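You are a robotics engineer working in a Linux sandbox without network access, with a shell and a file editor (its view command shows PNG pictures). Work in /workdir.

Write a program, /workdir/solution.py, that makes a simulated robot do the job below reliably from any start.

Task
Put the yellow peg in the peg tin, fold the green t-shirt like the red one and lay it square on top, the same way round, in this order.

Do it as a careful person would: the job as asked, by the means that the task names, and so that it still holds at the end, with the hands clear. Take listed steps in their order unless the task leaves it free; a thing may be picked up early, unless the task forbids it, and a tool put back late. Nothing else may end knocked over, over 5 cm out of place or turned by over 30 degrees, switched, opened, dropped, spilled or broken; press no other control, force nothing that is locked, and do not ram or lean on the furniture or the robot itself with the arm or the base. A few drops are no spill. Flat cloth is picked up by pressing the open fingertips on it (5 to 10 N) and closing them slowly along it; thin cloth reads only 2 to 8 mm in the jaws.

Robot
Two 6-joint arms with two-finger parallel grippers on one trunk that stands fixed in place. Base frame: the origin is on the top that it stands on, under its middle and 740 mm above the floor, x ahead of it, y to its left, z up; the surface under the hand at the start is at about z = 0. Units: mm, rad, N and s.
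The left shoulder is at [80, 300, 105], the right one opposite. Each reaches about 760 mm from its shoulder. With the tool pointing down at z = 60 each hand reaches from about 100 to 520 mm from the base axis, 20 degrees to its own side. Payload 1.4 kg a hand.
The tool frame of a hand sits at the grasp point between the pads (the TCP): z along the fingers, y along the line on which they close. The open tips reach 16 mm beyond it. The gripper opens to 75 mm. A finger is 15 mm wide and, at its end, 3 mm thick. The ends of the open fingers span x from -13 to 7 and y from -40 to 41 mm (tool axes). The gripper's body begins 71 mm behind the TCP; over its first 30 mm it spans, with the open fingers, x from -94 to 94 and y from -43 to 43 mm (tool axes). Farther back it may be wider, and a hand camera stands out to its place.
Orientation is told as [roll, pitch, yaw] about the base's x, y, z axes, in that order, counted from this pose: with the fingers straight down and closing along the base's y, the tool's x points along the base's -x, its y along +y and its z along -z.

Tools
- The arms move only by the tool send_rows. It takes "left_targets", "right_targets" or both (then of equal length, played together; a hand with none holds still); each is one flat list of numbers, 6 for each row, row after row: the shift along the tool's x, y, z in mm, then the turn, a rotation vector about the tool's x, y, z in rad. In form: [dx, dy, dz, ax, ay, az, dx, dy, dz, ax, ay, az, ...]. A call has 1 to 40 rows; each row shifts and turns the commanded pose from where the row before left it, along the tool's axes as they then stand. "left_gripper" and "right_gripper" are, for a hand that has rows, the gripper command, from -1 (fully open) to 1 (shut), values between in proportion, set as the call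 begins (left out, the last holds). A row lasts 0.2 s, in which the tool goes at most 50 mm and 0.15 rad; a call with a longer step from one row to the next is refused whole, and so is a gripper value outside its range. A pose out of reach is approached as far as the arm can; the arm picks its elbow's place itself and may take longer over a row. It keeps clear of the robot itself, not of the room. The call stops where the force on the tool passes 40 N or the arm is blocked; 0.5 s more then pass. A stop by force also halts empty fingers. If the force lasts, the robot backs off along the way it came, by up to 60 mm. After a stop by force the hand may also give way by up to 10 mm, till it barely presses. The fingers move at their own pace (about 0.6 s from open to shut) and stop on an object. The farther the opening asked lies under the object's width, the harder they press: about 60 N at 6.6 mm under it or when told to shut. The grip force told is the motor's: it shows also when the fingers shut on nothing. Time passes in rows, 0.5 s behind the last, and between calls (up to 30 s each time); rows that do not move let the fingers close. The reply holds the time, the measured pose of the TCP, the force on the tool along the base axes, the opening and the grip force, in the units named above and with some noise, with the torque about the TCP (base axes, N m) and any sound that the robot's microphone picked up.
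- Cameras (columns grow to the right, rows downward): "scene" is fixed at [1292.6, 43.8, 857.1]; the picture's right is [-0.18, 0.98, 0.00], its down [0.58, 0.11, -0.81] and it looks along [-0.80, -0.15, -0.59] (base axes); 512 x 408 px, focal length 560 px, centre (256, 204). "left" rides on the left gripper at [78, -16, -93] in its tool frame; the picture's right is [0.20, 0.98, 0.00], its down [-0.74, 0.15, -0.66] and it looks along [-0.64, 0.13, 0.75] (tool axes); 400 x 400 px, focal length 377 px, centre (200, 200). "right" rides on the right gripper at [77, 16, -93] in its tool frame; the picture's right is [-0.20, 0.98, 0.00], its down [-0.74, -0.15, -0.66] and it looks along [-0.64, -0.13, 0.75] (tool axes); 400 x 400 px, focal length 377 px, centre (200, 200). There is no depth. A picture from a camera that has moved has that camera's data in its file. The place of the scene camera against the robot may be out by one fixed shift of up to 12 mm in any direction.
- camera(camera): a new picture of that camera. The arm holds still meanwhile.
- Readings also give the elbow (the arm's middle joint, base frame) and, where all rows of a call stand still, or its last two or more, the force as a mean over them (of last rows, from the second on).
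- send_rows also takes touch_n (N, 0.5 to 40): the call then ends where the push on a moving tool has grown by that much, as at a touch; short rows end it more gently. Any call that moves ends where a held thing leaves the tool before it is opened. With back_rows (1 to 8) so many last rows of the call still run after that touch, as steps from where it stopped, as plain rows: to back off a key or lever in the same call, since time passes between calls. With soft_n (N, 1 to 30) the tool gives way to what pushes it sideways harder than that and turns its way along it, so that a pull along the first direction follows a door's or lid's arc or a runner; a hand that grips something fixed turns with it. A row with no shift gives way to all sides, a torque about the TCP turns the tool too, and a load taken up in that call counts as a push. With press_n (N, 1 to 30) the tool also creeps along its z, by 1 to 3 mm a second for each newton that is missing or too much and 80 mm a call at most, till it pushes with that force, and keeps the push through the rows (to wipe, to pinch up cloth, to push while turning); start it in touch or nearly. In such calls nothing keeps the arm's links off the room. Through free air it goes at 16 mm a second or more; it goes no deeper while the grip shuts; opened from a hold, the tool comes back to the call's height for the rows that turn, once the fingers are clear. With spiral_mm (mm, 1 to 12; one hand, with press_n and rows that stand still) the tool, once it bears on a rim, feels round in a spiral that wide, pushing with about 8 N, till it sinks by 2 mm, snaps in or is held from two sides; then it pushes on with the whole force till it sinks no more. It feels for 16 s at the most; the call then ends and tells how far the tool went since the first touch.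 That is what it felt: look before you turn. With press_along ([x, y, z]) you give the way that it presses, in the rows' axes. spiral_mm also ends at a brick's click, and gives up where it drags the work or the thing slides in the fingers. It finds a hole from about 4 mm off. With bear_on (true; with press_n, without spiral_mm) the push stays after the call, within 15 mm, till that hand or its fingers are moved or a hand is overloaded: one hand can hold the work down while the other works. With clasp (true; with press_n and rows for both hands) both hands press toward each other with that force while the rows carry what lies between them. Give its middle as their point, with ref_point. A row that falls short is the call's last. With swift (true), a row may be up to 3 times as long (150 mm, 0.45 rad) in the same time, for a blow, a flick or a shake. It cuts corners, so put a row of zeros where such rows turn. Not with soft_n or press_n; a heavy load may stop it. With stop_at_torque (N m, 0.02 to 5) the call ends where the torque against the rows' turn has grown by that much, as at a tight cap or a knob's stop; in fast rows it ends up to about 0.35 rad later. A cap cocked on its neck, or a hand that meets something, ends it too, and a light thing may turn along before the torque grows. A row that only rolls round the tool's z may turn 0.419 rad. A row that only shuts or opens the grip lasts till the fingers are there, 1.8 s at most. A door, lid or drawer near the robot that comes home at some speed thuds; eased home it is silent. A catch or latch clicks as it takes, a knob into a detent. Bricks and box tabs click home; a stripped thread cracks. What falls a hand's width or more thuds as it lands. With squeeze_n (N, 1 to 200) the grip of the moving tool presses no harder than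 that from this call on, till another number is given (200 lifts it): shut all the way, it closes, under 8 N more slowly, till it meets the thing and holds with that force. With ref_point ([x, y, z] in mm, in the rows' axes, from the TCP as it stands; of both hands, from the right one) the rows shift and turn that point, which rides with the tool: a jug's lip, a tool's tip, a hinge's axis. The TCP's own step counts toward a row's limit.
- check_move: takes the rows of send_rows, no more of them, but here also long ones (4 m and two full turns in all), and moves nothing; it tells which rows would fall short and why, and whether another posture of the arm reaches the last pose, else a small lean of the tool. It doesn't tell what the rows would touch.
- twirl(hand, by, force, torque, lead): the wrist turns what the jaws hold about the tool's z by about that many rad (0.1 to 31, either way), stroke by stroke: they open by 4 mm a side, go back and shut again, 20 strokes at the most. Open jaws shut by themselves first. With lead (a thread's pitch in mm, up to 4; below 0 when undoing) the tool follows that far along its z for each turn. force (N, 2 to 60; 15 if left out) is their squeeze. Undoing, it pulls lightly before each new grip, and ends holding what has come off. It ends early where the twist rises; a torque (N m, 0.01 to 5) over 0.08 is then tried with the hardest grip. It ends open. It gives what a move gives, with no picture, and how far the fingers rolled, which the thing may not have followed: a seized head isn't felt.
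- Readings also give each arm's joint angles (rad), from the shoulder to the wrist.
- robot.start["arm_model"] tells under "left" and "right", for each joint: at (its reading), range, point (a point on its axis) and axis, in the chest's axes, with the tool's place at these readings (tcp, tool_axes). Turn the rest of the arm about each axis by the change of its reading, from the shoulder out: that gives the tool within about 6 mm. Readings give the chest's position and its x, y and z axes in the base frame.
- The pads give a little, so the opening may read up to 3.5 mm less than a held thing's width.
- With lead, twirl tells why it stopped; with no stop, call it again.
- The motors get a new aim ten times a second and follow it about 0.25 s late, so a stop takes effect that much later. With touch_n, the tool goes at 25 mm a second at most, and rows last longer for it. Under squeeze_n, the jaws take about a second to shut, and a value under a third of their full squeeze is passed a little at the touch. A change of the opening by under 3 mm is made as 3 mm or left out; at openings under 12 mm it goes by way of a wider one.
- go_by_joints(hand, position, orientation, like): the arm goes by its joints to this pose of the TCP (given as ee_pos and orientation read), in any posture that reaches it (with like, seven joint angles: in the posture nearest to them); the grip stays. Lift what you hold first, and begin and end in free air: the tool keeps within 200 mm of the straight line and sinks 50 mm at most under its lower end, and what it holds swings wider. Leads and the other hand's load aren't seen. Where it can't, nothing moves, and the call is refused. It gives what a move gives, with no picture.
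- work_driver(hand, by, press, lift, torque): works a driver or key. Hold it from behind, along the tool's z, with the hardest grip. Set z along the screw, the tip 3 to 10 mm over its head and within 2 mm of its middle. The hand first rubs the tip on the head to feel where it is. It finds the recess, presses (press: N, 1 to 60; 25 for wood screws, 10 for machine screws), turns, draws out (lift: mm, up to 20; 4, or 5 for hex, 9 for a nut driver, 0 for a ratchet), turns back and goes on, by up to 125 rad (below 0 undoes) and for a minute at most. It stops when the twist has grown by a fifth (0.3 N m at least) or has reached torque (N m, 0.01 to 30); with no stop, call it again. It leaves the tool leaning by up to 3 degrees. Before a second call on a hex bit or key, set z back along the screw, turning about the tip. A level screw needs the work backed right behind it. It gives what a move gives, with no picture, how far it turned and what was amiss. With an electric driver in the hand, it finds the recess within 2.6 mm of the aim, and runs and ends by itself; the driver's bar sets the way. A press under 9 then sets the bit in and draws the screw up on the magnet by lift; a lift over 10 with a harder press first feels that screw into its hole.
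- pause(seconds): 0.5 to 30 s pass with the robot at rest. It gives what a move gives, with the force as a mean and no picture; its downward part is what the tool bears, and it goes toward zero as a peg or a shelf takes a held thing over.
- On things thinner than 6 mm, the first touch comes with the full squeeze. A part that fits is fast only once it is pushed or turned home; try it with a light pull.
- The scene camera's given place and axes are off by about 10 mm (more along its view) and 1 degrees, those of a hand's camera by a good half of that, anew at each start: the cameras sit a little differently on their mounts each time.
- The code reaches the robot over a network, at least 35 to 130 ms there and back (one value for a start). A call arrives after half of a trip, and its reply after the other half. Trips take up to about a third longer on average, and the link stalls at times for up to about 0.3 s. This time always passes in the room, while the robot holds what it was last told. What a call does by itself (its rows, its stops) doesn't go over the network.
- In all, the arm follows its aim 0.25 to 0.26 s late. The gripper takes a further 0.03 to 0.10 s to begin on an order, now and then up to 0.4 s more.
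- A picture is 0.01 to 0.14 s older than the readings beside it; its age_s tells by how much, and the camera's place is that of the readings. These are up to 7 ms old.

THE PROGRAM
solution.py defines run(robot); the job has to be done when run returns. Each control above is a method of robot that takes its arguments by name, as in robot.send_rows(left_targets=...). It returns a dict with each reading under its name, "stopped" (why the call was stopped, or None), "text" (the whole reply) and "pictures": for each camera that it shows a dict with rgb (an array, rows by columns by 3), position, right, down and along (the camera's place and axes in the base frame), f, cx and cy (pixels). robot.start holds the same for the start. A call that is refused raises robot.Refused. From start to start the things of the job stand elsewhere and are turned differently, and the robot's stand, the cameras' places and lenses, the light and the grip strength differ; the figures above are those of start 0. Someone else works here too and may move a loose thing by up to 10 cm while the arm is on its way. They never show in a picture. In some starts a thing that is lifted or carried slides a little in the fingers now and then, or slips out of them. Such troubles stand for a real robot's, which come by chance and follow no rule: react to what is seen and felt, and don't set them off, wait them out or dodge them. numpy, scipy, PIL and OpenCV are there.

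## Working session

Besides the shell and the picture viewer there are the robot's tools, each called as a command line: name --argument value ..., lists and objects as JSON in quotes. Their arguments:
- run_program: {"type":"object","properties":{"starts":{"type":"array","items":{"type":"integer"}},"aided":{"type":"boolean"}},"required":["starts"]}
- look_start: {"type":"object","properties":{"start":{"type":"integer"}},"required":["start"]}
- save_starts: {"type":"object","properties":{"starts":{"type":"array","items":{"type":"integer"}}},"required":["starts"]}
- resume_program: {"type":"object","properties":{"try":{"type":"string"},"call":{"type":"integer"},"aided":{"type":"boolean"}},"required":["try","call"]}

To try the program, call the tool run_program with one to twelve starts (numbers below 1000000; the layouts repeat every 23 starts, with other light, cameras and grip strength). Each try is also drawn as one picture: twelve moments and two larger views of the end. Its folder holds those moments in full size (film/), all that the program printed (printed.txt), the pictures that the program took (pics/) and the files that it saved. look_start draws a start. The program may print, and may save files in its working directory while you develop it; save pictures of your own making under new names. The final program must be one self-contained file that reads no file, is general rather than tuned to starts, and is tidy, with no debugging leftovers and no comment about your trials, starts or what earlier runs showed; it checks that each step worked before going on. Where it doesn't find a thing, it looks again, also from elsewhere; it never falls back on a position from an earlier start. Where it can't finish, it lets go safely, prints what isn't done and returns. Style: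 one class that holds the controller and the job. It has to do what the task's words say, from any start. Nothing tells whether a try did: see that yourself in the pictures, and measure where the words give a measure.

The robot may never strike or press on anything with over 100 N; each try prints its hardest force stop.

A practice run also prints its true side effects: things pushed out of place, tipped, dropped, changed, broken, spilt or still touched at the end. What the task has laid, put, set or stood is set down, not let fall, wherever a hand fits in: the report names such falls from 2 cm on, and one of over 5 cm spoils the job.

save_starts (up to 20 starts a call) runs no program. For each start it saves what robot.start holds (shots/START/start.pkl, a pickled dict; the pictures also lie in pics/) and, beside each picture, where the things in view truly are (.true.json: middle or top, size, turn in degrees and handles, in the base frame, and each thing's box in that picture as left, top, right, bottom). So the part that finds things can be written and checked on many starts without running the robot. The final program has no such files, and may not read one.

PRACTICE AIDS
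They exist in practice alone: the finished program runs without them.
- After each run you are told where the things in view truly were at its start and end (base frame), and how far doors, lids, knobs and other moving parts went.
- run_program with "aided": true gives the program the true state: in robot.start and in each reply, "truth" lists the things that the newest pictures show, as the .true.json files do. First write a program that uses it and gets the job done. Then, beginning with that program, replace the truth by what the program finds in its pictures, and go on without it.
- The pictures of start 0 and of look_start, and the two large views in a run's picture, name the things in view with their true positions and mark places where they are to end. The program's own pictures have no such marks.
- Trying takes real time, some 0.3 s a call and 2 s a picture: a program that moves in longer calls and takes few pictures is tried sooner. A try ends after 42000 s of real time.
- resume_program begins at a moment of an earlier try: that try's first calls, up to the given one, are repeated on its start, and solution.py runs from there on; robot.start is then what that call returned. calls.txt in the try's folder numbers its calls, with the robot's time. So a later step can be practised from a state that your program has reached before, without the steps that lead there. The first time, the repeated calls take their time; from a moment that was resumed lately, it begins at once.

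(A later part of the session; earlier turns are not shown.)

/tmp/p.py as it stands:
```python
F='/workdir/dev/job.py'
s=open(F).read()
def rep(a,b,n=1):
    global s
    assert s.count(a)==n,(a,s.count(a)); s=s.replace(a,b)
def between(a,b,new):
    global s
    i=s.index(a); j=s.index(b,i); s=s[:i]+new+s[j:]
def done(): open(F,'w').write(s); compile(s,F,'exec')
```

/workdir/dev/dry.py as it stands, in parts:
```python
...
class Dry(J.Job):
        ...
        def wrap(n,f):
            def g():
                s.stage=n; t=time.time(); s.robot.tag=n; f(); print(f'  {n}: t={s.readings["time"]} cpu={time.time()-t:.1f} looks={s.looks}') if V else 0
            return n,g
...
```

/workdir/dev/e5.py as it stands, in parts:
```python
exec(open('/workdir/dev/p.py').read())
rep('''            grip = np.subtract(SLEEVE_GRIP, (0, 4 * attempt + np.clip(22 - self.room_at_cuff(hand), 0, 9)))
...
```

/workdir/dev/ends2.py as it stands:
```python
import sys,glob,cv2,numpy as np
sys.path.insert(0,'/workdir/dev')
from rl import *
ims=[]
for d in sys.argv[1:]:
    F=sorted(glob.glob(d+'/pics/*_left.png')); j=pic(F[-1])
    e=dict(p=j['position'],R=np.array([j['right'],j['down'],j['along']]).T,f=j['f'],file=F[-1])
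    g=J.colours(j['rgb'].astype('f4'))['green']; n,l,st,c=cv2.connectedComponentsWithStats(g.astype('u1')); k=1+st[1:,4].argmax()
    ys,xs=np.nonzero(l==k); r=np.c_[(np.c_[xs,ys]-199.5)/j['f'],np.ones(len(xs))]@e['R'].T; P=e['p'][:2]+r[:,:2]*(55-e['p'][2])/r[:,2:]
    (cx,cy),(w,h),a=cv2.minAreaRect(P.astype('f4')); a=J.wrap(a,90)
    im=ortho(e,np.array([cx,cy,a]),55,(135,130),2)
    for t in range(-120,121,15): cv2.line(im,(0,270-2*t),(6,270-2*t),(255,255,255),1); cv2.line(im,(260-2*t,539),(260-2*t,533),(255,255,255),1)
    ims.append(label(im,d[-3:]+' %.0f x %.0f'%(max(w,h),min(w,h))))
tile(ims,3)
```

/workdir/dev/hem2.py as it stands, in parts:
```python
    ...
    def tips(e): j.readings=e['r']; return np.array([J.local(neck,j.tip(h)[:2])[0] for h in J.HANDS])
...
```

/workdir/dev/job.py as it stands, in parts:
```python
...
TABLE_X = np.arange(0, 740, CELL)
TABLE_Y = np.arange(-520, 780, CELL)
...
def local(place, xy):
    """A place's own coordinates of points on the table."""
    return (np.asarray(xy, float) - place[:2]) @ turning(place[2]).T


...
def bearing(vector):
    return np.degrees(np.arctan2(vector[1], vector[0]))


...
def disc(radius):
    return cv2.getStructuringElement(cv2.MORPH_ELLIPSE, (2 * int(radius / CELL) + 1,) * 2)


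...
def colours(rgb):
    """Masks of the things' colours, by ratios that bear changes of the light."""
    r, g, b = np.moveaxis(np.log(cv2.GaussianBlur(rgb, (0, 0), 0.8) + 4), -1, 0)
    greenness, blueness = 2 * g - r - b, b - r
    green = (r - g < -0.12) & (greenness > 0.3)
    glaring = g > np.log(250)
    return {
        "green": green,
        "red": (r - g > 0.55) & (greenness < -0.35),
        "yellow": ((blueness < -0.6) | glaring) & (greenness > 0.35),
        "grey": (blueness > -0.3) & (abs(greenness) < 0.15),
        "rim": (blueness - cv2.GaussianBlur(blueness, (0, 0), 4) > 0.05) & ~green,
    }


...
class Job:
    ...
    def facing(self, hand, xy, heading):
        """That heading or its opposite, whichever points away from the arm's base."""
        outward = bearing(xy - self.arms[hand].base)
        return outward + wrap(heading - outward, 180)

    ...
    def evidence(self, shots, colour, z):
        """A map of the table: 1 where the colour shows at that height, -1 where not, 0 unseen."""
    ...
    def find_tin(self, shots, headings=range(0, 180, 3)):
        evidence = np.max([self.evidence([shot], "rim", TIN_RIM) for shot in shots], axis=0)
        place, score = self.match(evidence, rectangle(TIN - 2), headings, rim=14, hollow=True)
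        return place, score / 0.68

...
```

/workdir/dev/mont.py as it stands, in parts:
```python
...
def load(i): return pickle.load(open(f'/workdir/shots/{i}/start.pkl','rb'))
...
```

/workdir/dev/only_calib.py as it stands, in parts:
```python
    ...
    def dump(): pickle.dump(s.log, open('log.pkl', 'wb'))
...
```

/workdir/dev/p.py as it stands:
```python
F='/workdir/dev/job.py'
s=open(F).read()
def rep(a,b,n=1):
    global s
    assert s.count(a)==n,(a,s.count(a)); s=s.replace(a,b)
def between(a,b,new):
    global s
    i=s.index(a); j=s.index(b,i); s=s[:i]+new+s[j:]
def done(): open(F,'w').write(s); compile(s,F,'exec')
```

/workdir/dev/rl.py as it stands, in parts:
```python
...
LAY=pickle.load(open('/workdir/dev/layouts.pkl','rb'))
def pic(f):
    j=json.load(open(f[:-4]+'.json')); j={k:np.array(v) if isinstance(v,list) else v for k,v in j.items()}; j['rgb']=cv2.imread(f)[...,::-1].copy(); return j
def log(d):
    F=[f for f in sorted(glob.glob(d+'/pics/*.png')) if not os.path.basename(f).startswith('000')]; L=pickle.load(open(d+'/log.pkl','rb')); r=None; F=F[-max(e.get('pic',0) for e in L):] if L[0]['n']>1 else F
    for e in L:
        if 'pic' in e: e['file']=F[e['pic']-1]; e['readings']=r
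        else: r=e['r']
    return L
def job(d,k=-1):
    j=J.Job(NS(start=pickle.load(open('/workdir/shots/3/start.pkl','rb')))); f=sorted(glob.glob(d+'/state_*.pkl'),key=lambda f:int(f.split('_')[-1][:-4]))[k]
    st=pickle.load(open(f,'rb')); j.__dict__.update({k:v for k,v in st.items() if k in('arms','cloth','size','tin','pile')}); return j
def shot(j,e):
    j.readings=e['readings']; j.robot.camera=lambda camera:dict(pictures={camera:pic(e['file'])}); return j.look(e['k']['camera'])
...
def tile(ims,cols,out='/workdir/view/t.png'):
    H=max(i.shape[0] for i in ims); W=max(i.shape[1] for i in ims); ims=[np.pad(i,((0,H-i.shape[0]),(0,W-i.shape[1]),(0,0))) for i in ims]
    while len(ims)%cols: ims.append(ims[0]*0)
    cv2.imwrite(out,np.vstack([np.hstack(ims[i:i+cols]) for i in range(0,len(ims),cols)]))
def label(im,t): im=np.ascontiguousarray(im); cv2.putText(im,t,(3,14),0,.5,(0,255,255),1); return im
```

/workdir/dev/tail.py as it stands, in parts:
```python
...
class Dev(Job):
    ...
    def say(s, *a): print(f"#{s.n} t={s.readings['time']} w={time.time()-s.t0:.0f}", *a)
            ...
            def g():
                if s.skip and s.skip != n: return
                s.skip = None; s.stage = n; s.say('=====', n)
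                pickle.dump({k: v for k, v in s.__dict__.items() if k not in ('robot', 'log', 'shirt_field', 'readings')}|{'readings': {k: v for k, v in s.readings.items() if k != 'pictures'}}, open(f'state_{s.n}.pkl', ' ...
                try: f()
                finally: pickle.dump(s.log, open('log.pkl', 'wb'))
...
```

View /workdir/view/t.png

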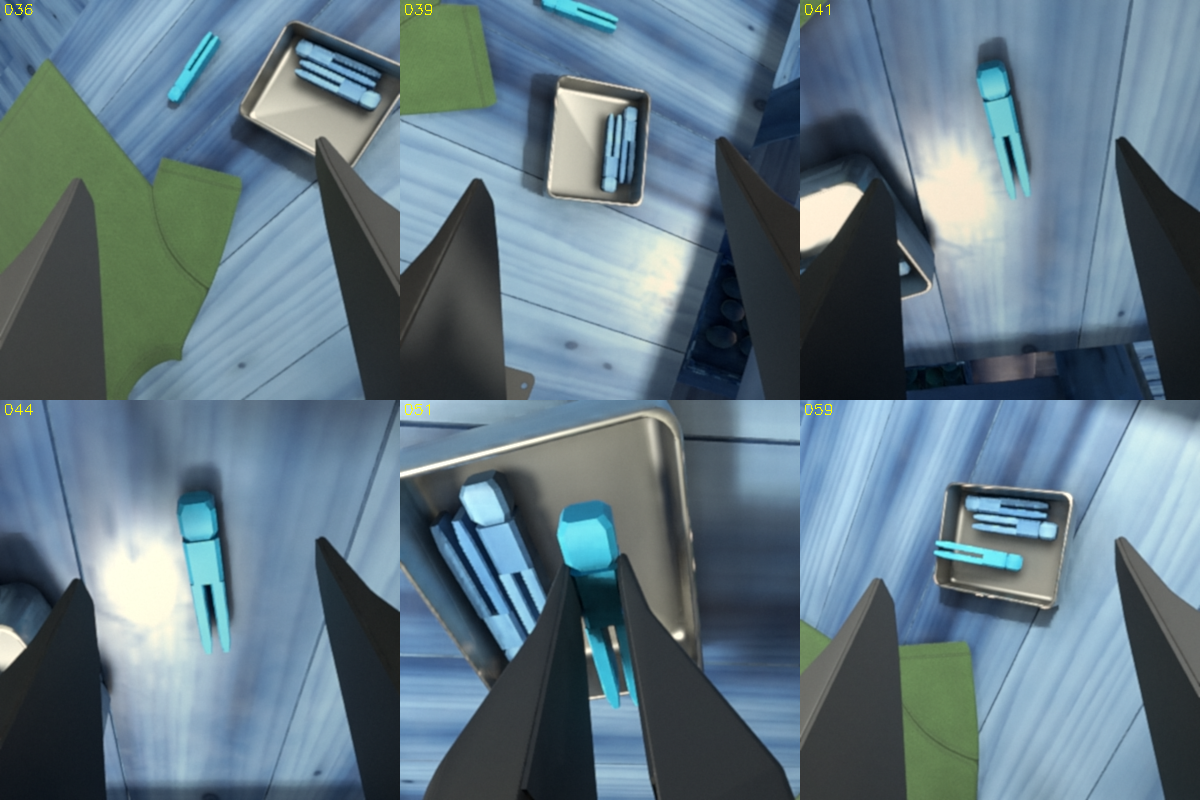

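```bash
cd /workdir; python3 dev/ends2.py runs/057_start69[4-9]; cp view/t.png view/a.png; python3 dev/ends2.py runs/057_start70*; cp view/t.png view/b.png; cat dev/tail.py; cat dev/mk.sh
```

```text
# ---- practice only
import os, sys, time, pickle, re, copy
class Dev(Job):
    def __init__(s, robot):
        sys.stdout = open('out.txt', 'w', buffering=1); s.t0 = time.time(); s.n = 0; s.log = []; s.stage = ''; s.truth = {}; s.pics = 0
        s.start = int(re.search(r'start(\d+)', os.getcwd()).group(1))
        class Proxy:
            start = robot.start; Refused = robot.Refused
            def __getattr__(p, name):
                def call(**k):
                    r = getattr(robot, name)(**k); s.n += 1
                    for t in r.get('truth') or []: s.truth[t['name']] = t
                    e = dict(n=s.n, stage=s.stage, name=name, k={a: b for a, b in k.items() if 'targets' not in a}, r={a: b for a, b in r.items() if a != 'pictures'})
                    if name == 'camera': s.pics += 1; e['pic'] = s.pics
                    s.log.append(e); return r
                return call
        if RESUME:
            s.shirt_field = Job(type('R', (), {'start': pickle.load(open('/workdir/shots/3/start.pkl', 'rb'))})).shirt_field
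            s.__dict__.update(pickle.load(open(RESUME, 'rb'))); s.robot = Proxy(); s.t0 = time.time(); s.log = []; s.pics = 0; s.readings = {**s.readings, **robot.start}; s.skip = s.stage
        else: s.skip = None; super().__init__(Proxy())
    def say(s, *a): print(f"#{s.n} t={s.readings['time']} w={time.time()-s.t0:.0f}", *a)
    def move(s, paths, gap=None, **k):
        ok = super().move(paths, gap, **k); who = sys._getframe(1).f_code.co_name
        if who != 'travel' or not ok:
            for h in paths:
                s.say(who, h, s.tip(h).round(), 'err', (s.tip(h) - s.tip(h, paths[h][-1])).round(), 'F', np.round(s.readings[h + '_contact_force']), 'gap', s.gap(h))
        if not ok: s.say('!!', s.readings['stopped'], [l for l in s.readings['text'].split('\n') if 'reach' in l])
        snd = [l for l in s.readings['text'].split('\n') if 'sound' in l or 'heard' in l]
        if snd: s.say('!!', snd)
        if who in SCENE and s.stage[:3] in 'fol,lay' and paths and min(s.tip(h)[2] for h in paths) < 75: s.robot.camera(camera='scene'); s.tell()
        return ok
    def look(s, hand):
        shot = super().look(hand); p, R = s.camera_pose(shot); s.log[-1].update(p=p, R=R, f=shot.focal, cloth=copy.copy(s.cloth), size=copy.copy(s.size), pile=s.pile); return shot
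    def survey(s, hand, target, slant, find, name, shots=()):
        def f(shots):
            r = find(shots); s.say('find', name, 'pic', s.pics, np.round(r[0], 1), round(r[1], 2)); return r
        r = super().survey(hand, target, slant, f, name, shots); t = s.truth.get({'the peg tin': 'peg tin', 'the yellow peg': 'yellow peg', 'the red shirt': 'folded red t-shirt'}.get(name, 'green t-shirt'), {})
        t and print('      truth', {k: v for k, v in t.items() if k in ('centre', 'yaw', 'tilt', 'neck', 'top_z', 'own_corners', 'foot_top_z')}); return r
    def fit_arms(s, shots):
        r = super().fit_arms(shots); s.say('calib', round(r, 1), s.cloth.round(1)); return r
    def locate_sleeve(s, hand, first):
        r = super().locate_sleeve(hand, first); s.say('sleeve', s.cloth.round(1), 'other', round(r, 1)); return r
    def locate_neck(s, hand, neck):
        r = super().locate_neck(hand, neck); s.say('neck', hand, neck.round(1), None if r is None else (r - neck).round(1)); return r
    def locate_hem(s, neck):
        r = super().locate_hem(neck); s.say('hem', round(r, 1)); return r
    def tell(s):
        if 'truth' not in s.robot.start: return
        t = s.truth.get('green t-shirt')
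        if t: s.say('TRUTH', t['neck'], t['own_corners'], t['centre'], t['top_z'])
    def measure_cloth(s, *a):
        r = super().measure_cloth(*a); s.tell(); return r
    def find_tin(s, shots, *a):
        r = super().find_tin(shots, *a)
        if s.gap('right') < 30 and len(shots) == 1: s.say('held tin', r[0], round(r[1], 2))
        return r
    def measure_on_pile(s):
        p = super().measure_on_pile(); s.log[-1]['tag'] = 'm'; u, v = p.T; b = v[u > u.max() - 70]; c = v[u < u.min() + 70]
        s.say('REP hull', p.min(0).round(), p.max(0).round(), 'ang', round(wrap(cv2.minAreaRect(p.astype('f4'))[2], 90)), 'fold', round((b.max() + b.min()) / 2), 'collar', round((c.max() + c.min()) / 2)); s.report(); return p
    def report(s):
        if 'truth' not in s.robot.start: return
        t = s.truth.get('green t-shirt'); r = s.truth.get('folded red t-shirt'); T = pickle.load(open('/workdir/dev/layouts.pkl', 'rb'))[s.start % 23]['folded red t-shirt']; P = np.r_[T['centre'][:2], T['yaw'] - 90]
        C = local(P, np.array(t['corners'])[:, :2]); C = C[np.argsort(np.arctan2(C[:, 1], C[:, 0]))]
        s.say('REP   true', C.round().astype(int).tolist(), 'ang', round(bearing(C[1] - C[0] + C[2] - C[3])), 'hem', local(P, np.array(t['own_corners'])[:2, 0:2])[:, 0].round(), 'neck', local(P, t['neck'][:2]).round(), 'top', t['top_z'], 'red', r and local(P, r['centre'][:2]).round())
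    def square_up(s):
        try:
            s.measure_on_pile(); super().square_up()
        finally:
            pickle.dump(dict(cloth=s.cloth, size=s.size, pile=s.pile), open('end.pkl', 'wb')); s.stage = 'side'
            try:
                a = np.r_[s.pile[:2], wrap(s.pile[2], 180)]; s.travel('left', s.reach('left', spot(a, (0, -120)), 135, attitude(a[2] + 90, 20))); s.look('left')
            except RuntimeError: pass
    def steps(s):
        def wrapped(n, f):
            def g():
                if s.skip and s.skip != n: return
                s.skip = None; s.stage = n; s.say('=====', n)
                pickle.dump({k: v for k, v in s.__dict__.items() if k not in ('robot', 'log', 'shirt_field', 'readings')}|{'readings': {k: v for k, v in s.readings.items() if k != 'pictures'}}, open(f'state_{s.n}.pkl', 'wb'))
                try: f()
                finally: pickle.dump(s.log, open('log.pkl', 'wb'))
            return n, g
        return [wrapped(*x) for x in super().steps()]
RESUME = None
SCENE = ()
def run(robot): Dev(robot).run()
#!/bin/bash
cd /workdir; cat dev/job.py dev/tail.py $1 > solution.py; python3 -c "compile(open('solution.py').read(),'s','exec')"
```

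View /workdir/view/a.png

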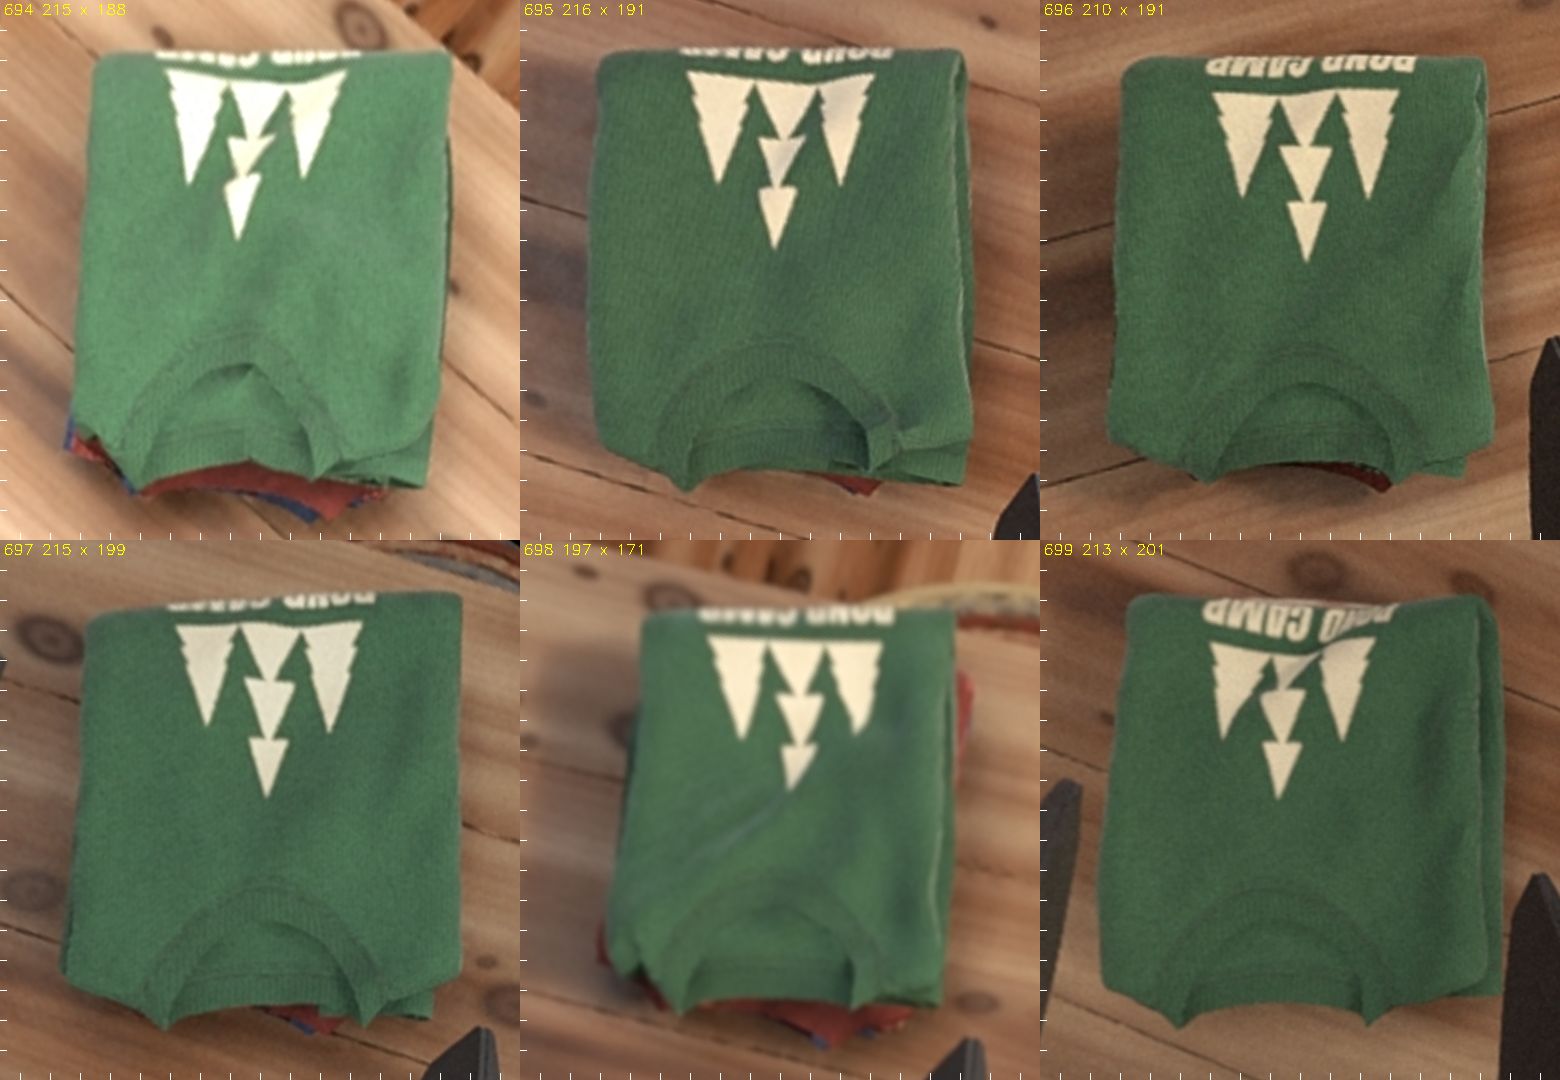

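View /workdir/view/b.png

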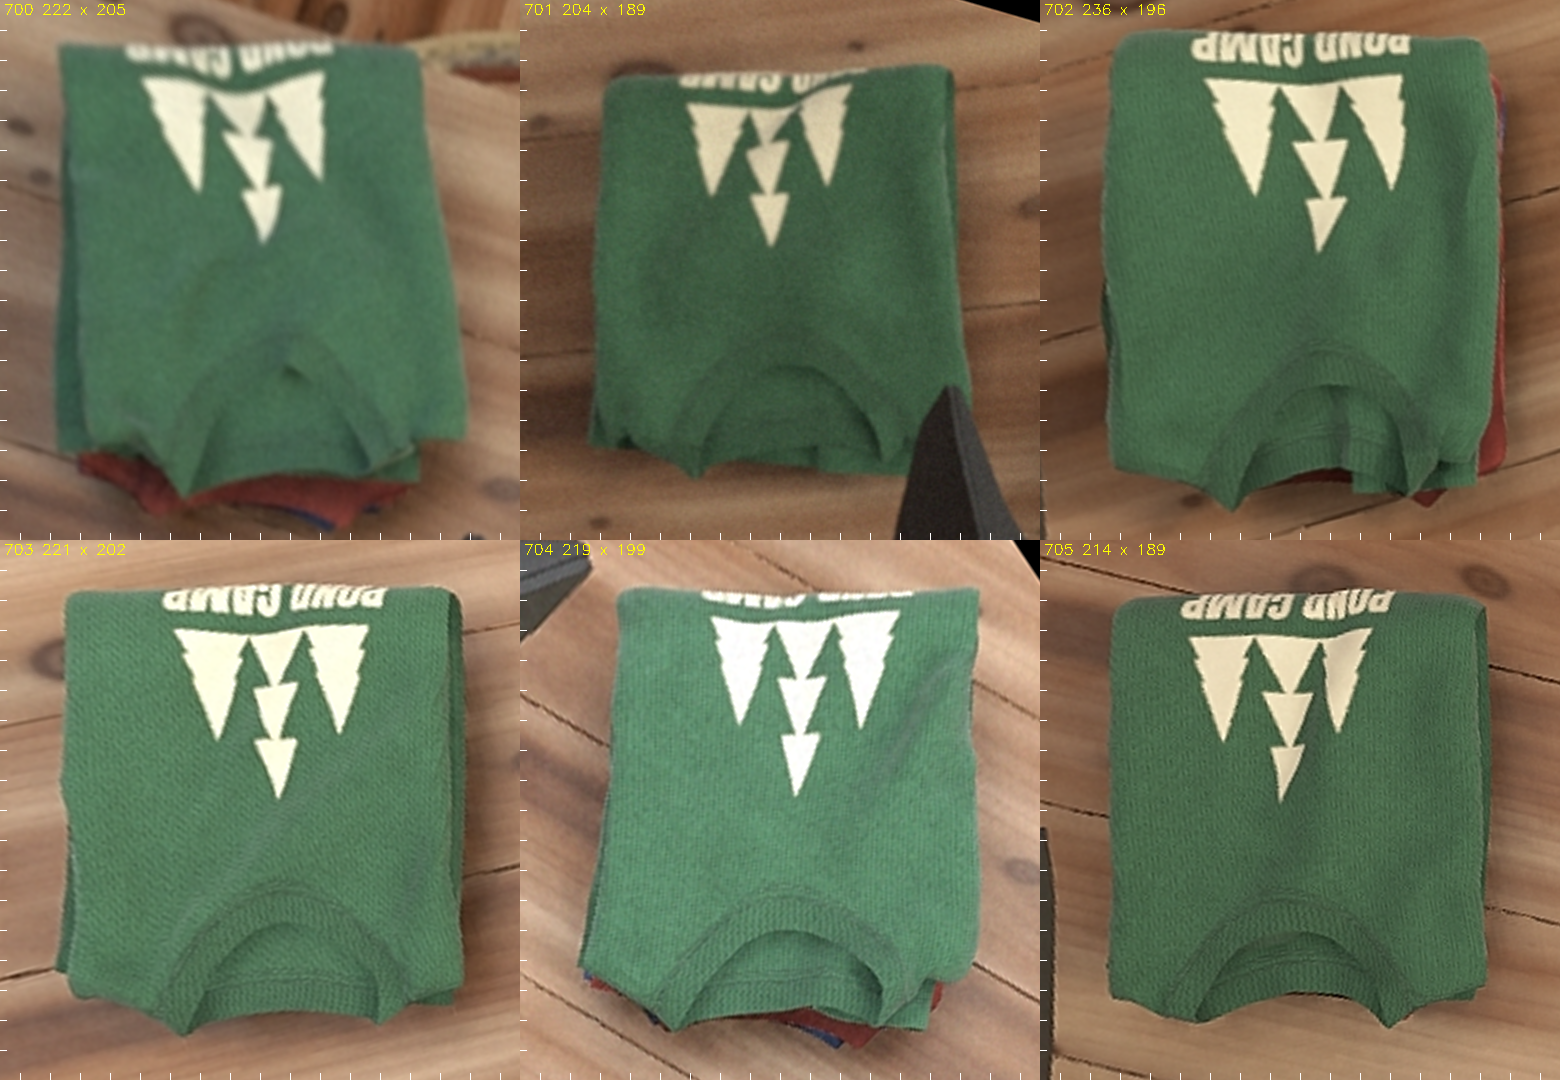

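```bash
cd /workdir; sed -n '/===== putting/,/===== folding the sides/p' runs/056_start673/out.txt | cut -c1-220; ls runs/*/out.txt | sed 's/_start.*//' | sort | uniq -c | tail -14; python3 - <<'E'
import pickle
L=pickle.load(open('/workdir/dev/layouts.pkl','rb'))
for k in ('peg tin','yellow peg','camp tin'): print(k,L[6].get(k))
E
```

```text
#24 t=77.6 w=254 ===== putting the peg in the tin
#26 t=82.0 w=268 find the peg tin pic 11 [ 362. -364.   18.] 1.01
      truth {'centre': [359.0, -364.0, 18.0], 'yaw': 106.0, 'tilt': 0, 'foot_top_z': [0.0, 35.0]}
#26 t=82.0 w=269 find the yellow peg pic 11 [ 500. -290.  100.] 1.25
      truth {'centre': [498.0, -290.0, 8.0], 'yaw': -80.0, 'tilt': 0, 'foot_top_z': [0.0, 16.0]}
#31 t=94.8 w=310 pick_peg right [ 504. -292.   33.] err [3. 1. 7.] F [ 1. -0.  2.] gap 42.0
#32 t=96.1 w=315 pick_peg right [ 501. -295.   10.] err [2. 1. 7.] F [1. 0. 2.] gap 42.0
#33 t=98.9 w=327 pick_peg right [ 502. -295.    7.] err [2. 1. 4.] F [1. 0. 1.] gap 15.2
#34 t=100.3 w=334 rise right [ 500. -295.   46.] err [-1.  0. -7.] F [-5.  1. -3.] gap 15.2
#35 t=104.1 w=355 set_peg_down right [ 334. -351.   54.] err [2. 1. 0.] F [5. 1. 1.] gap 15.2
#36 t=104.1 w=356 held tin [ 360. -364.   18.] 0.67
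#37 t=105.5 w=363 set_peg_down right [ 352. -345.   53.] err [-3. -1.  0.] F [-4. -0. -1.] gap 15.2
#38 t=107.2 w=372 set_peg_down right [ 360. -345.   15.] err [ 2. -2.  5.] F [ 1. -1.  1.] gap 15.2
#39 t=108.6 w=378 set_peg_down right [ 359. -345.   14.] err [ 2. -1.  4.] F [-0. -1.  1.] gap 28.1
#40 t=109.9 w=384 rise right [ 358. -345.  104.] err [-1. -0. -6.] F [-3.  0. -3.] gap 28.1
#42 t=113.5 w=400 find the peg tin pic 15 [ 360. -366.   18.] 1.35
      truth {'centre': [359.0, -364.0, 18.0], 'yaw': 106.0, 'tilt': 0, 'foot_top_z': [0.0, 35.0]}
#42 t=113.5 w=401 find the yellow peg pic 15 [ 354. -350.   20.] 1.4
      truth {'centre': [354.0, -348.0, 12.0], 'yaw': 18.0, 'tilt': 0, 'foot_top_z': [4.0, 20.0]}
#43 t=116.5 w=412 ===== folding the sides in
     12 runs/042
      1 runs/043
      1 runs/044
      1 runs/045
      1 runs/046
      1 runs/047
     12 runs/048
     12 runs/049
      1 runs/050
     12 runs/051
      4 runs/053
     12 runs/054
      1 runs/055
     12 runs/056
peg tin {'name': 'peg tin', 'centre': [359.0, -364.0, 18.0], 'size': [110.0, 135.0, 35.0], 'yaw': 106.0, 'tilt': 0, 'foot_top_z': [0.0, 35.0]}
yellow peg {'name': 'yellow peg', 'centre': [498.0, -290.0, 8.0], 'size': [90.0, 16.0, 16.0], 'yaw': -80.0, 'tilt': 0, 'foot_top_z': [0.0, 16.0]}
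camp tin {'name': 'camp tin', 'top': [359.0, -364.0, 4.0], 'size': [104.0, 129.0], 'yaw': 106.0}
```

```bash
cd /workdir; cat > dev/pegs.py <<'E'
import sys,re,glob,numpy as np
sys.path.insert(0,'/workdir/dev'); import job as J
R=[]
for f in sys.argv[1:]:
    try: T=open(f+'/out.txt').read()
    except OSError: continue
    if '===== putting' not in T: continue
    T=T[T.index('===== putting'):]; T=T[:T.index('===== fold')] if '===== fold' in T else T
    arr=lambda s:np.array([float(x) for x in s.split()])
    tins=[arr(m) for m in re.findall(r'find the peg tin pic \d+ \[([^\]]*)\][^\n]*\n +truth',T)]
    pegs=[arr(m) for m in re.findall(r'find the yellow peg pic \d+ \[([^\]]*)\][^\n]*\n +truth',T)]
    tr=[eval(m) for m in re.findall(r'truth (\{.*\})',T)]
    held=re.findall(r'held tin \[([^\]]*)\] (\S+)',T); tips=[arr(m) for m in re.findall(r'set_peg_down right \[([^\]]*)\]',T)]; pk=[arr(m) for m in re.findall(r'pick_peg right \[([^\]]*)\]',T)]
    if len(tr)<4 or not held: continue
    t=np.r_[tr[0]['centre'][:2],0]; base=np.array([80,-300]); o=J.bearing(t[:2]-base); t[2]=o+J.wrap(tr[0]['yaw']-90-o,180)
    p=np.r_[tr[1]['centre'][:2],0]; o=J.bearing(p[:2]-base); p[2]=o+J.wrap(tr[1]['yaw']-o,180)
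    l=lambda P,x:J.local(P,np.array(x[:2]))
    row=np.r_[l(t,tins[0])[0],l(t,arr(held[0][0]))[0],float(held[0][1]),l(t,tips[-2])[0],l(p,pegs[0])[0],l(p,pk[-1])[0],l(t,tr[-1]['centre']),tr[-1]['centre'][2],l(t,pegs[-1])[0]-l(t,tins[-1])[0],l(t,pegs[-1])[1]-l(t,tins[-1])[1]]
    R.append(row); '-q' in sys.argv or print(f[-12:],' '.join('%6.1f'%x for x in row))
print('              tin   held  score   tip   peg   grip   u_end  v_end  z  seen_u seen_v'); R=np.array(R); print(len(R)); print('mean',R.mean(0).round(1)); print('sd  ',R.std(0).round(1)); print('max',R.max(0).round(1)); print('min',R.min(0).round(1))
print('corr with u_end',np.corrcoef(R.T)[6].round(2))
E
python3 dev/pegs.py -q runs/04[1289]_start* runs/05[1346]_start*
cat > dev/only_peg.py <<'E'

class Dev2(Dev):
    def steps(s): return super().steps()[:2]
    def withdraw(s): pass
    def find_peg(s, shots):
        r = super().find_peg(shots); s.say('peg seen', r[0], round(r[1], 2)); return r
def run(robot): Dev2(robot).run()
E
dev/mk.sh dev/only_peg.py
```

```text
              tin   held  score   tip   peg   grip   u_end  v_end  z  seen_u seen_v
64
mean [ 1.7 -0.2  0.6  3.9  0.4 -0.4  4.8 21.9 12.   6.2 22.5]
sd   [2.3 2.9 0.1 2.9 3.2 2.9 3.8 2.9 0.  5.4 3.1]
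max [ 7.   6.1  0.8 10.7  8.5  5.6 12.2 27.  12.  23.3 29. ]
min [-2.6 -8.9  0.4 -3.9 -7.  -9.  -4.3 16.4 12.  -6.2 15.5]
corr with u_end [ 0.54  0.07 -0.38  0.55 -0.   -0.53  1.    0.58   nan  0.89  0.53]
numpy/lib/_function_base_impl.py:3065: RuntimeWarning: invalid value encountered in divide
  c /= stddev[:, None]
numpy/lib/_function_base_impl.py:3066: RuntimeWarning: invalid value encountered in divide
  c /= stddev[None, :]
```

run_program --starts '[696]' --aided true

```text
start 696: the program ran to its end; ended at 123 s after 45 calls; force stops 0; side effects: none; picture: runs/058_start696/film.png
truly, at the start (base frame, mm): yellow peg middle [498.0, -290.0, 8.0], turned -80.0 degrees; camp tin top [359.0, -364.0, 4.0], turned 106.0 degrees; green t-shirt middle [461.0, 17.0, 2.0], its own corners (two of the hem, then the upper outer ends) [[690.0, 187.0, 2.0], [695.0, -146.0, 2.0], [350.0, -237.0, 3.0], [342.0, 267.0, 3.0]], the middle of its top edge [258.0, 14.0, 2.0], 100% lying open; peg tin middle [359.0, -364.0, 18.0], turned 106.0 degrees; dolly peg middle [358.0, -384.0, 12.0], turned 16.0 degrees; dolly peg middle [375.0, -399.0, 12.0], turned -164.0 degrees; folded red t-shirt middle [366.0, 442.0, 31.0], turned 70.0 degrees; folded blue t-shirt middle [371.0, 447.0, 10.0], turned 68.0 degrees
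truly, at the end (base frame, mm): yellow peg middle [373.0, -342.0, 12.0], turned 15.0 degrees; camp tin top [360.0, -364.0, 4.0], turned 106.0 degrees; green t-shirt middle [461.0, 17.0, 2.0], its own corners (two of the hem, then the upper outer ends) [[690.0, 187.0, 2.0], [695.0, -146.0, 2.0], [350.0, -237.0, 3.0], [342.0, 267.0, 3.0]], the middle of its top edge [258.0, 14.0, 2.0], 100% lying open; folded red t-shirt middle [366.0, 442.0, 31.0], turned 70.0 degrees; dolly peg middle [358.0, -384.0, 12.0], turned 16.0 degrees; peg tin middle [360.0, -364.0, 18.0], turned 106.0 degrees; dolly peg middle [375.0, -399.0, 12.0], turned -164.0 degrees; folded blue t-shirt middle [371.0, 447.0, 10.0], turned 68.0 degrees
```

```bash
cd /workdir; cp dev/job.py solution.py; cut -c1-200 runs/058_start696/out.txt; python3 dev/pegs.py runs/058_start696 2>/dev/null | head -2
```

```text
#0 t=0.0 w=0 ===== looking over the table
#4 t=10.5 w=33 find the green shirt pic 1 [448. -18.   0.] 0.98
#6 t=18.5 w=56 find the green shirt pic 2 [458.   8.   3.] 1.29
      truth {'centre': [461.0, 17.0, 2.0], 'top_z': 8.0, 'own_corners': [[690.0, 187.0, 2.0], [695.0, -146.0, 2.0], [350.0, -237.0, 3.0], [342.0, 267.0, 3.0]], 'neck': [258.0, 14.0, 2.0]}
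#10 t=33.7 w=102 calib 0.8 [249.4   7.3   1.5]
#19 t=63.5 w=201 calib 0.8 [258.7  12.7   0.5]
#24 t=76.2 w=248 calib 0.8 [260.3  14.8   0.5]
#24 t=76.2 w=248 ===== putting the peg in the tin
#26 t=80.6 w=263 find the peg tin pic 11 [ 362. -364.   18.] 0.93
#28 t=90.0 w=298 find the peg tin pic 12 [ 360. -362.   15.] 1.36
      truth {'centre': [359.0, -364.0, 18.0], 'yaw': 106.0, 'tilt': 0, 'foot_top_z': [0.0, 35.0]}
#28 t=90.0 w=298 peg seen [ 496. -286.  100.] 1.15
#28 t=90.0 w=298 find the yellow peg pic 12 [ 496. -286.  100.] 1.15
      truth {'centre': [498.0, -290.0, 8.0], 'yaw': -80.0, 'tilt': 0, 'foot_top_z': [0.0, 16.0]}
#30 t=94.7 w=315 peg seen [ 496. -272.  104.] 0.95
#32 t=96.8 w=324 peg seen [ 494. -272.  104.] 0.79
#33 t=99.3 w=332 pick_peg right [ 498. -270.   36.] err [ 2.  2. 10.] F [1. 1. 1.] gap 41.9
#34 t=100.8 w=337 pick_peg right [ 496. -271.   11.] err [2. 3. 8.] F [ 1. -0.  1.] gap 41.9
#35 t=103.7 w=349 pick_peg right [ 496. -273.    8.] err [1. 1. 5.] F [-2.  1.  0.] gap 15.2
#36 t=105.2 w=357 rise right [ 493. -272.   45.] err [-2.  1. -9.] F [-2.  1. -3.] gap 15.2
#37 t=109.1 w=379 set_peg_down right [ 331. -346.   53.] err [ 1.  2. -1.] F [ 6. -2.  1.] gap 15.0
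#38 t=109.1 w=380 held tin [ 358. -366.   15.] 0.53
#39 t=110.7 w=388 set_peg_down right [ 351. -344.   54.] err [-3. -1.  0.] F [-4. -0. -2.] gap 15.0
#40 t=112.5 w=397 set_peg_down right [ 357. -345.   15.] err [ 1. -2.  5.] F [ 1. -1.  2.] gap 15.0
#41 t=114.0 w=403 set_peg_down right [ 357. -344.   15.] err [ 1. -1.  5.] F [-1. -1.  2.] gap 28.2
#42 t=115.5 w=408 rise right [ 356. -344.  106.] err [-1.  0. -4.] F [-2. -0. -3.] gap 28.2
#44 t=119.4 w=425 find the peg tin pic 16 [ 362. -364.   18.] 1.36
      truth {'centre': [360.0, -364.0, 18.0], 'yaw': 106.0, 'tilt': 0, 'foot_top_z': [0.0, 35.0]}
#44 t=119.4 w=426 peg seen [ 378. -340.   16.] 1.35
#44 t=119.4 w=426 find the yellow peg pic 16 [ 378. -340.   16.] 1.35
      truth {'centre': [373.0, -342.0, 12.0], 'yaw': 15.0, 'tilt': 0, 'foot_top_z': [4.0, 20.0]}
The peg is in the tin and the green shirt lies folded on the red one.
058_start696    1.5   -1.5    0.5    3.3   -4.3  -17.1   19.5   17.3   12.0   22.0   18.7
              tin   held  score   tip   peg   grip   u_end  v_end  z  seen_u seen_v
```

```bash
cd /workdir/dev; python3 - <<'E'
from rl import *
d='../runs/058_start696'; L=log(d); E=[e for e in L if 'pic' in e and e['stage'].startswith('put')]
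ims=[];ms=[]
for e in E[1:5]:
    im=cv2.imread(e['file']); m=J.colours(im[...,::-1].astype('f4'))['yellow']; ims.append(label(im,str(e['n']))); k=im//2; k[m]=(255,0,255); ms.append(k)
tile(ims+ms,4)
im=cv2.imread(E[2]['file'])[...,::-1].astype(float)
for y in range(65,200,12):
    x=int(190+(y-65)*0.2); row=im[y,x-14:x+15]; r,g,b=np.log(row+4).T; k=(2*g-r-b).argmax(); print(y,row[k],round(b[k]-r[k],2),round(2*g[k]-r[k]-b[k],2))
E
```

```text
65 [75. 58. 31.] -0.81 0.33
77 [138. 112.  31.] -1.4 1.0
89 [204. 182.  73.] -0.99 0.77
101 [201. 181.  88.] -0.8 0.6
113 [200. 181.  79.] -0.9 0.7
125 [198. 179.  81.] -0.87 0.67
137 [194. 174.  80.] -0.86 0.64
149 [41. 26.  2.] -2.01 1.2
161 [53. 37.  5.] -1.85 1.19
173 [132. 114.  58.] -0.79 0.5
185 [209. 208. 131.] -0.46 0.45
197 [208. 211. 133.] -0.44 0.46
```

View /workdir/view/t.png

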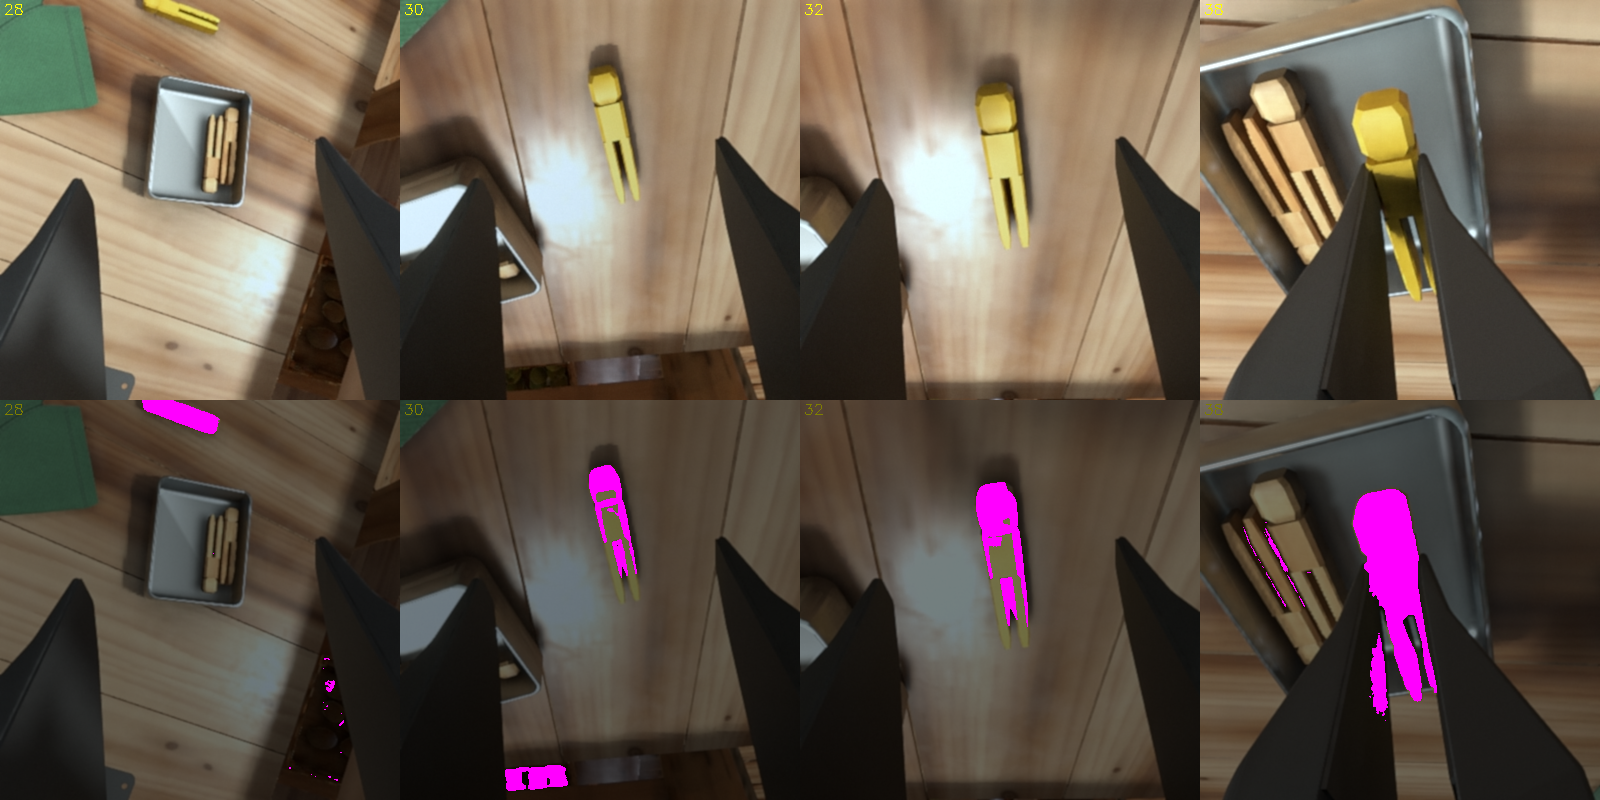

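```bash
cd /workdir/dev; cat > pegt.py <<'E'
from rl import *
from multiprocessing import Pool
old=J.colours
def new(rgb):
    c=old(rgb); r,g,b=np.moveaxis(np.log(cv2.GaussianBlur(rgb,(0,0),0.8)+4),-1,0)
    c['yellow']=(b-r<np.interp(g,np.log([160,250]),(-0.6,0)))&(2*g-r-b>0.35); return c
def one(d):
    try: L=log(d); j=job(d,1)
    except Exception as x: return []
    n=int(d.split('start')[-1]); T=LAY[n%23]['yellow peg']; p=np.r_[T['centre'][:2],0]; o=J.bearing(p[:2]-(80,-300)); p[2]=o+J.wrap(T['yaw']-o,180)
    E=[e for e in L if 'pic' in e and e['stage'].startswith('put') and e['k']['camera']=='right']
    held=[i for i,e in enumerate(E) if e['readings']['right_finger_gap']<30]
    if not held: return []
    out=[]
    for i,e in enumerate(E[:held[0]]):
        row=[n,i-held[0]]
        for f in (old,new):
            J.colours=f; s=shot(j,e); pl,sc=j.find_peg([s]); row+=[*J.local(p,pl[:2]),sc]
        out.append(row)
    return out
if __name__=='__main__':
    R=np.array(sum(Pool(4).map(one,sys.argv[1:]),[])); pickle.dump(R,open('pegt.pkl','wb')); np.set_printoptions(suppress=True,precision=2,linewidth=150)
    for k in (-1,-2,-3):
        r=R[R[:,1]==k]; ok=np.hypot(r[:,2],r[:,3])<30; r0=r[ok]; print(k,len(r),ok.sum(),'mean',r0[:,2:].mean(0),'sd',r0[:,2:].std(0),'min',r0[:,2:].min(0),'max',r0[:,2:].max(0))
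    print(R[(abs(R[:,2]-R[:,5])>2.5)|(abs(R[:,4]-R[:,7])>0.1)])
E
timeout 560 python3 pegt.py ../runs/04[1289]_start* ../runs/05[13468]_start*
```

```text
-1 89 89 mean [1.49 0.92 0.99 1.69 0.92 0.99] sd [3.68 2.39 0.05 3.04 2.39 0.05] min [-18.42  -6.33   0.79  -8.73  -6.33   0.87] max [8.26 5.   1.11 8.26 5.   1.11]
-2 89 89 mean [-0.63  0.64  1.21 -0.32  0.62  1.21] sd [3.46 2.4  0.06 2.86 2.39 0.05] min [-18.07  -5.6    0.95  -8.73  -5.6    1.02] max [7.19 5.6  1.35 7.19 5.6  1.35]
-3 89 85 mean [-0.02 -1.18  1.17  0.02 -1.2   1.17] sd [3.6  3.74 0.18 3.55 3.75 0.19] min [-7.57 -9.46  0.55 -7.57 -9.46  0.55] max [ 8.46 11.68  1.42  8.46 11.68  1.42]
[[545.    -2.    -4.19   4.41   1.19   0.21   3.6    1.19]
 [626.    -4.    -0.37  -2.21   1.2   -0.37  -2.21   1.38]
 [628.    -2.    -4.95   1.21   1.25  -0.48   1.33   1.27]
 [659.    -2.    -3.68  -1.56   1.22   0.78  -1.84   1.23]
 [666.    -2.    -3.6   -0.11   1.14  -3.6   -0.11   1.24]
 [696.    -2.   -18.07   1.16   0.95  -3.94   0.69   1.19]
 [696.    -1.   -18.42  -0.81   0.79  -2.32  -1.62   0.87]]
```

```bash
cd /workdir/dev; python3 - <<'E'
exec(open('/workdir/dev/p.py').read())
rep('''    glaring = g > np.log(250)
''','''    sheen = np.interp(g, np.log([160, 250]), (0, 0.6))
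''')
rep('''((blueness < -0.6) | glaring) & (greenness > 0.35)''','''(blueness < sheen - 0.6) & (greenness > 0.35)''')
done()
E
cat > pegu.py <<'E'
from rl import *
from multiprocessing import Pool
def ext(j,s,z=35):
    tin,sc=j.find_tin([s]); tin[2]=j.facing('right',tin[:2],tin[2]); pl,ps=j.find_peg([s])
    ev=cv2.morphologyEx(j.evidence([s],'yellow',z),cv2.MORPH_OPEN,J.disc(2)); P=np.argwhere(ev>0)*J.CELL+(J.TABLE_X[0],J.TABLE_Y[0]); P=J.local(tin,P); P=P[np.all(abs(P)<100,axis=1)]
    return [sc,ps,*J.local(tin,pl[:2]),*P.min(0),*P.max(0)]
def one(d):
    try: L=log(d); j=job(d,1)
    except Exception as x: return []
    n=int(d.split('start')[-1])
    E=[e for e in L if 'pic' in e and e['stage'].startswith('put') and e['k']['camera']=='right']
    held=[i for i,e in enumerate(E) if e['readings']['right_finger_gap']<30]
    if not held: return []
    out=[[n,i,*ext(j,shot(j,e))] for i,e in enumerate(E[held[-1]+1:])]
    if n==696:
        e=dict(E[held[-1]+1]); s=shot(j,e); s.colours=J.colours(pic('../runs/057_start696/pics/059_right.png')['rgb'].astype('f4')); out.append([-696,0,*ext(j,s)])
    return out
if __name__=='__main__':
    R=np.array(sum(Pool(4).map(one,sys.argv[1:]),[])); np.set_printoptions(suppress=True,precision=1,linewidth=150)
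    print(len(R),'n i tin peg u v umin vmin umax vmax'); print(R.mean(0),R.std(0),sep='\n'); k=np.max(abs(R[:,6:])-np.tile(J.TIN/2,2),axis=1); print(np.c_[R,k][np.argsort(-k)][:14]); print(R[np.argsort(-R[:,4])][:6])
E
timeout 560 python3 pegu.py ../runs/04[1289]_start* ../runs/05[13468]_start*
```

```text
multiprocessing.pool.RemoteTraceback: 
"""
Traceback (most recent call last):
  File "/workdir/dev/pegu.py", line 14, in one
    out=[[n,i,*ext(j,shot(j,e))] for i,e in enumerate(E[held[-1]+1:])]
               ~~~^^^^^^^^^^^^^
  File "/workdir/dev/pegu.py", line 6, in ext
    return [sc,ps,*J.local(tin,pl[:2]),*P.min(0),*P.max(0)]
                                        ~~~~~^^^
ValueError: zero-size array to reduction operation minimum which has no identity
"""

The above exception was the direct cause of the following exception:

Traceback (most recent call last):
  File "/workdir/dev/pegu.py", line 19, in <module>
    R=np.array(sum(Pool(4).map(one,sys.argv[1:]),[])); np.set_printoptions(suppress=True,precision=1,linewidth=150)
                   ~~~~~~~~~~~^^^^^^^^^^^^^^^^^^
ValueError: zero-size array to reduction operation minimum which has no identity
```

```bash
cd /workdir/dev; sed -i 's/    return \[sc,ps,/    if not len(P) or sc<0.9: return [sc,ps]+[np.nan]*6\n    return [sc,ps,/; s/print(len(R),/print(R[np.isnan(R[:,-1])]); R=R[~np.isnan(R[:,-1])]; print(len(R),/' pegu.py; timeout 560 python3 pegu.py ../runs/04[1289]_start* ../runs/05[13468]_start*
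```

```text
[[659.    3.    0.8   0.4   nan   nan   nan   nan   nan   nan]
 [659.    4.    0.7   0.4   nan   nan   nan   nan   nan   nan]
 [659.    6.    0.8   0.4   nan   nan   nan   nan   nan   nan]
 [659.    9.    0.5   0.4   nan   nan   nan   nan   nan   nan]]
95 n i tin peg u v umin vmin umax vmax
[601.2   0.2   1.3   1.3   7.   22.3 -42.    7.9  44.7  25.6]
[142.    1.2   0.1   0.1   5.8   3.    7.1   3.   13.    1.9]
[[-696.     0.     1.4    1.3   26.4   16.6  -28.     6.1   70.1   25.3    2.6]
 [ 557.     0.     1.3    1.3   15.4   25.8  -32.6    9.8   64.4   27.7   -3.1]
 [ 672.     0.     1.3    1.2   23.3   26.6  -32.8    6.3   64.4   28.2   -3.1]
 [ 606.     0.     1.3    1.3    5.3   23.8  -47.5   -1.1   64.3   25.2   -3.2]
 [ 617.     0.     1.3    1.4    8.    23.1  -38.7    1.4   64.1   23.5   -3.4]
 [ 579.     0.     1.3    1.4   10.9   22.2  -39.     3.6   63.7   25.4   -3.8]
 [ 628.     0.     1.3    1.3   10.5   23.   -40.7    5.7   63.1   23.1   -4.4]
 [ 534.     0.     1.3    1.3   13.6   23.6  -33.7    6.3   63.    25.5   -4.5]
 [ 626.     0.     1.2    1.3   23.3   26.6  -33.7    6.3   63.    28.    -4.5]
 [ 651.     0.     1.3    1.2    7.4   25.7  -39.4    5.    63.    28.6   -4.5]
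 [ 662.     0.     1.4    1.3    8.9   20.1  -36.7    7.9   63.    23.6   -4.5]
 [ 665.     0.     1.4    1.3   12.3   21.   -40.8    9.2   62.9   25.    -4.6]
 [ 565.     0.     1.4    1.3   10.3   26.5  -36.5    9.9   62.7   27.9   -4.8]
 [ 597.     0.     1.4    1.3   11.1   29.   -33.1    7.1   62.3   29.5   -5.2]]
[[-696.     0.     1.4    1.3   26.4   16.6  -28.     6.1   70.1   25.3]
 [ 626.     0.     1.2    1.3   23.3   26.6  -33.7    6.3   63.    28. ]
 [ 672.     0.     1.3    1.2   23.3   26.6  -32.8    6.3   64.4   28.2]
 [ 696.     0.     1.4    1.4   20.1   16.6  -33.     6.7   56.8   25.9]
 [ 557.     0.     1.3    1.3   15.4   25.8  -32.6    9.8   64.4   27.7]
 [ 594.     0.     1.2    1.1   15.3   24.2  -33.1    6.8   49.    24.7]]
```

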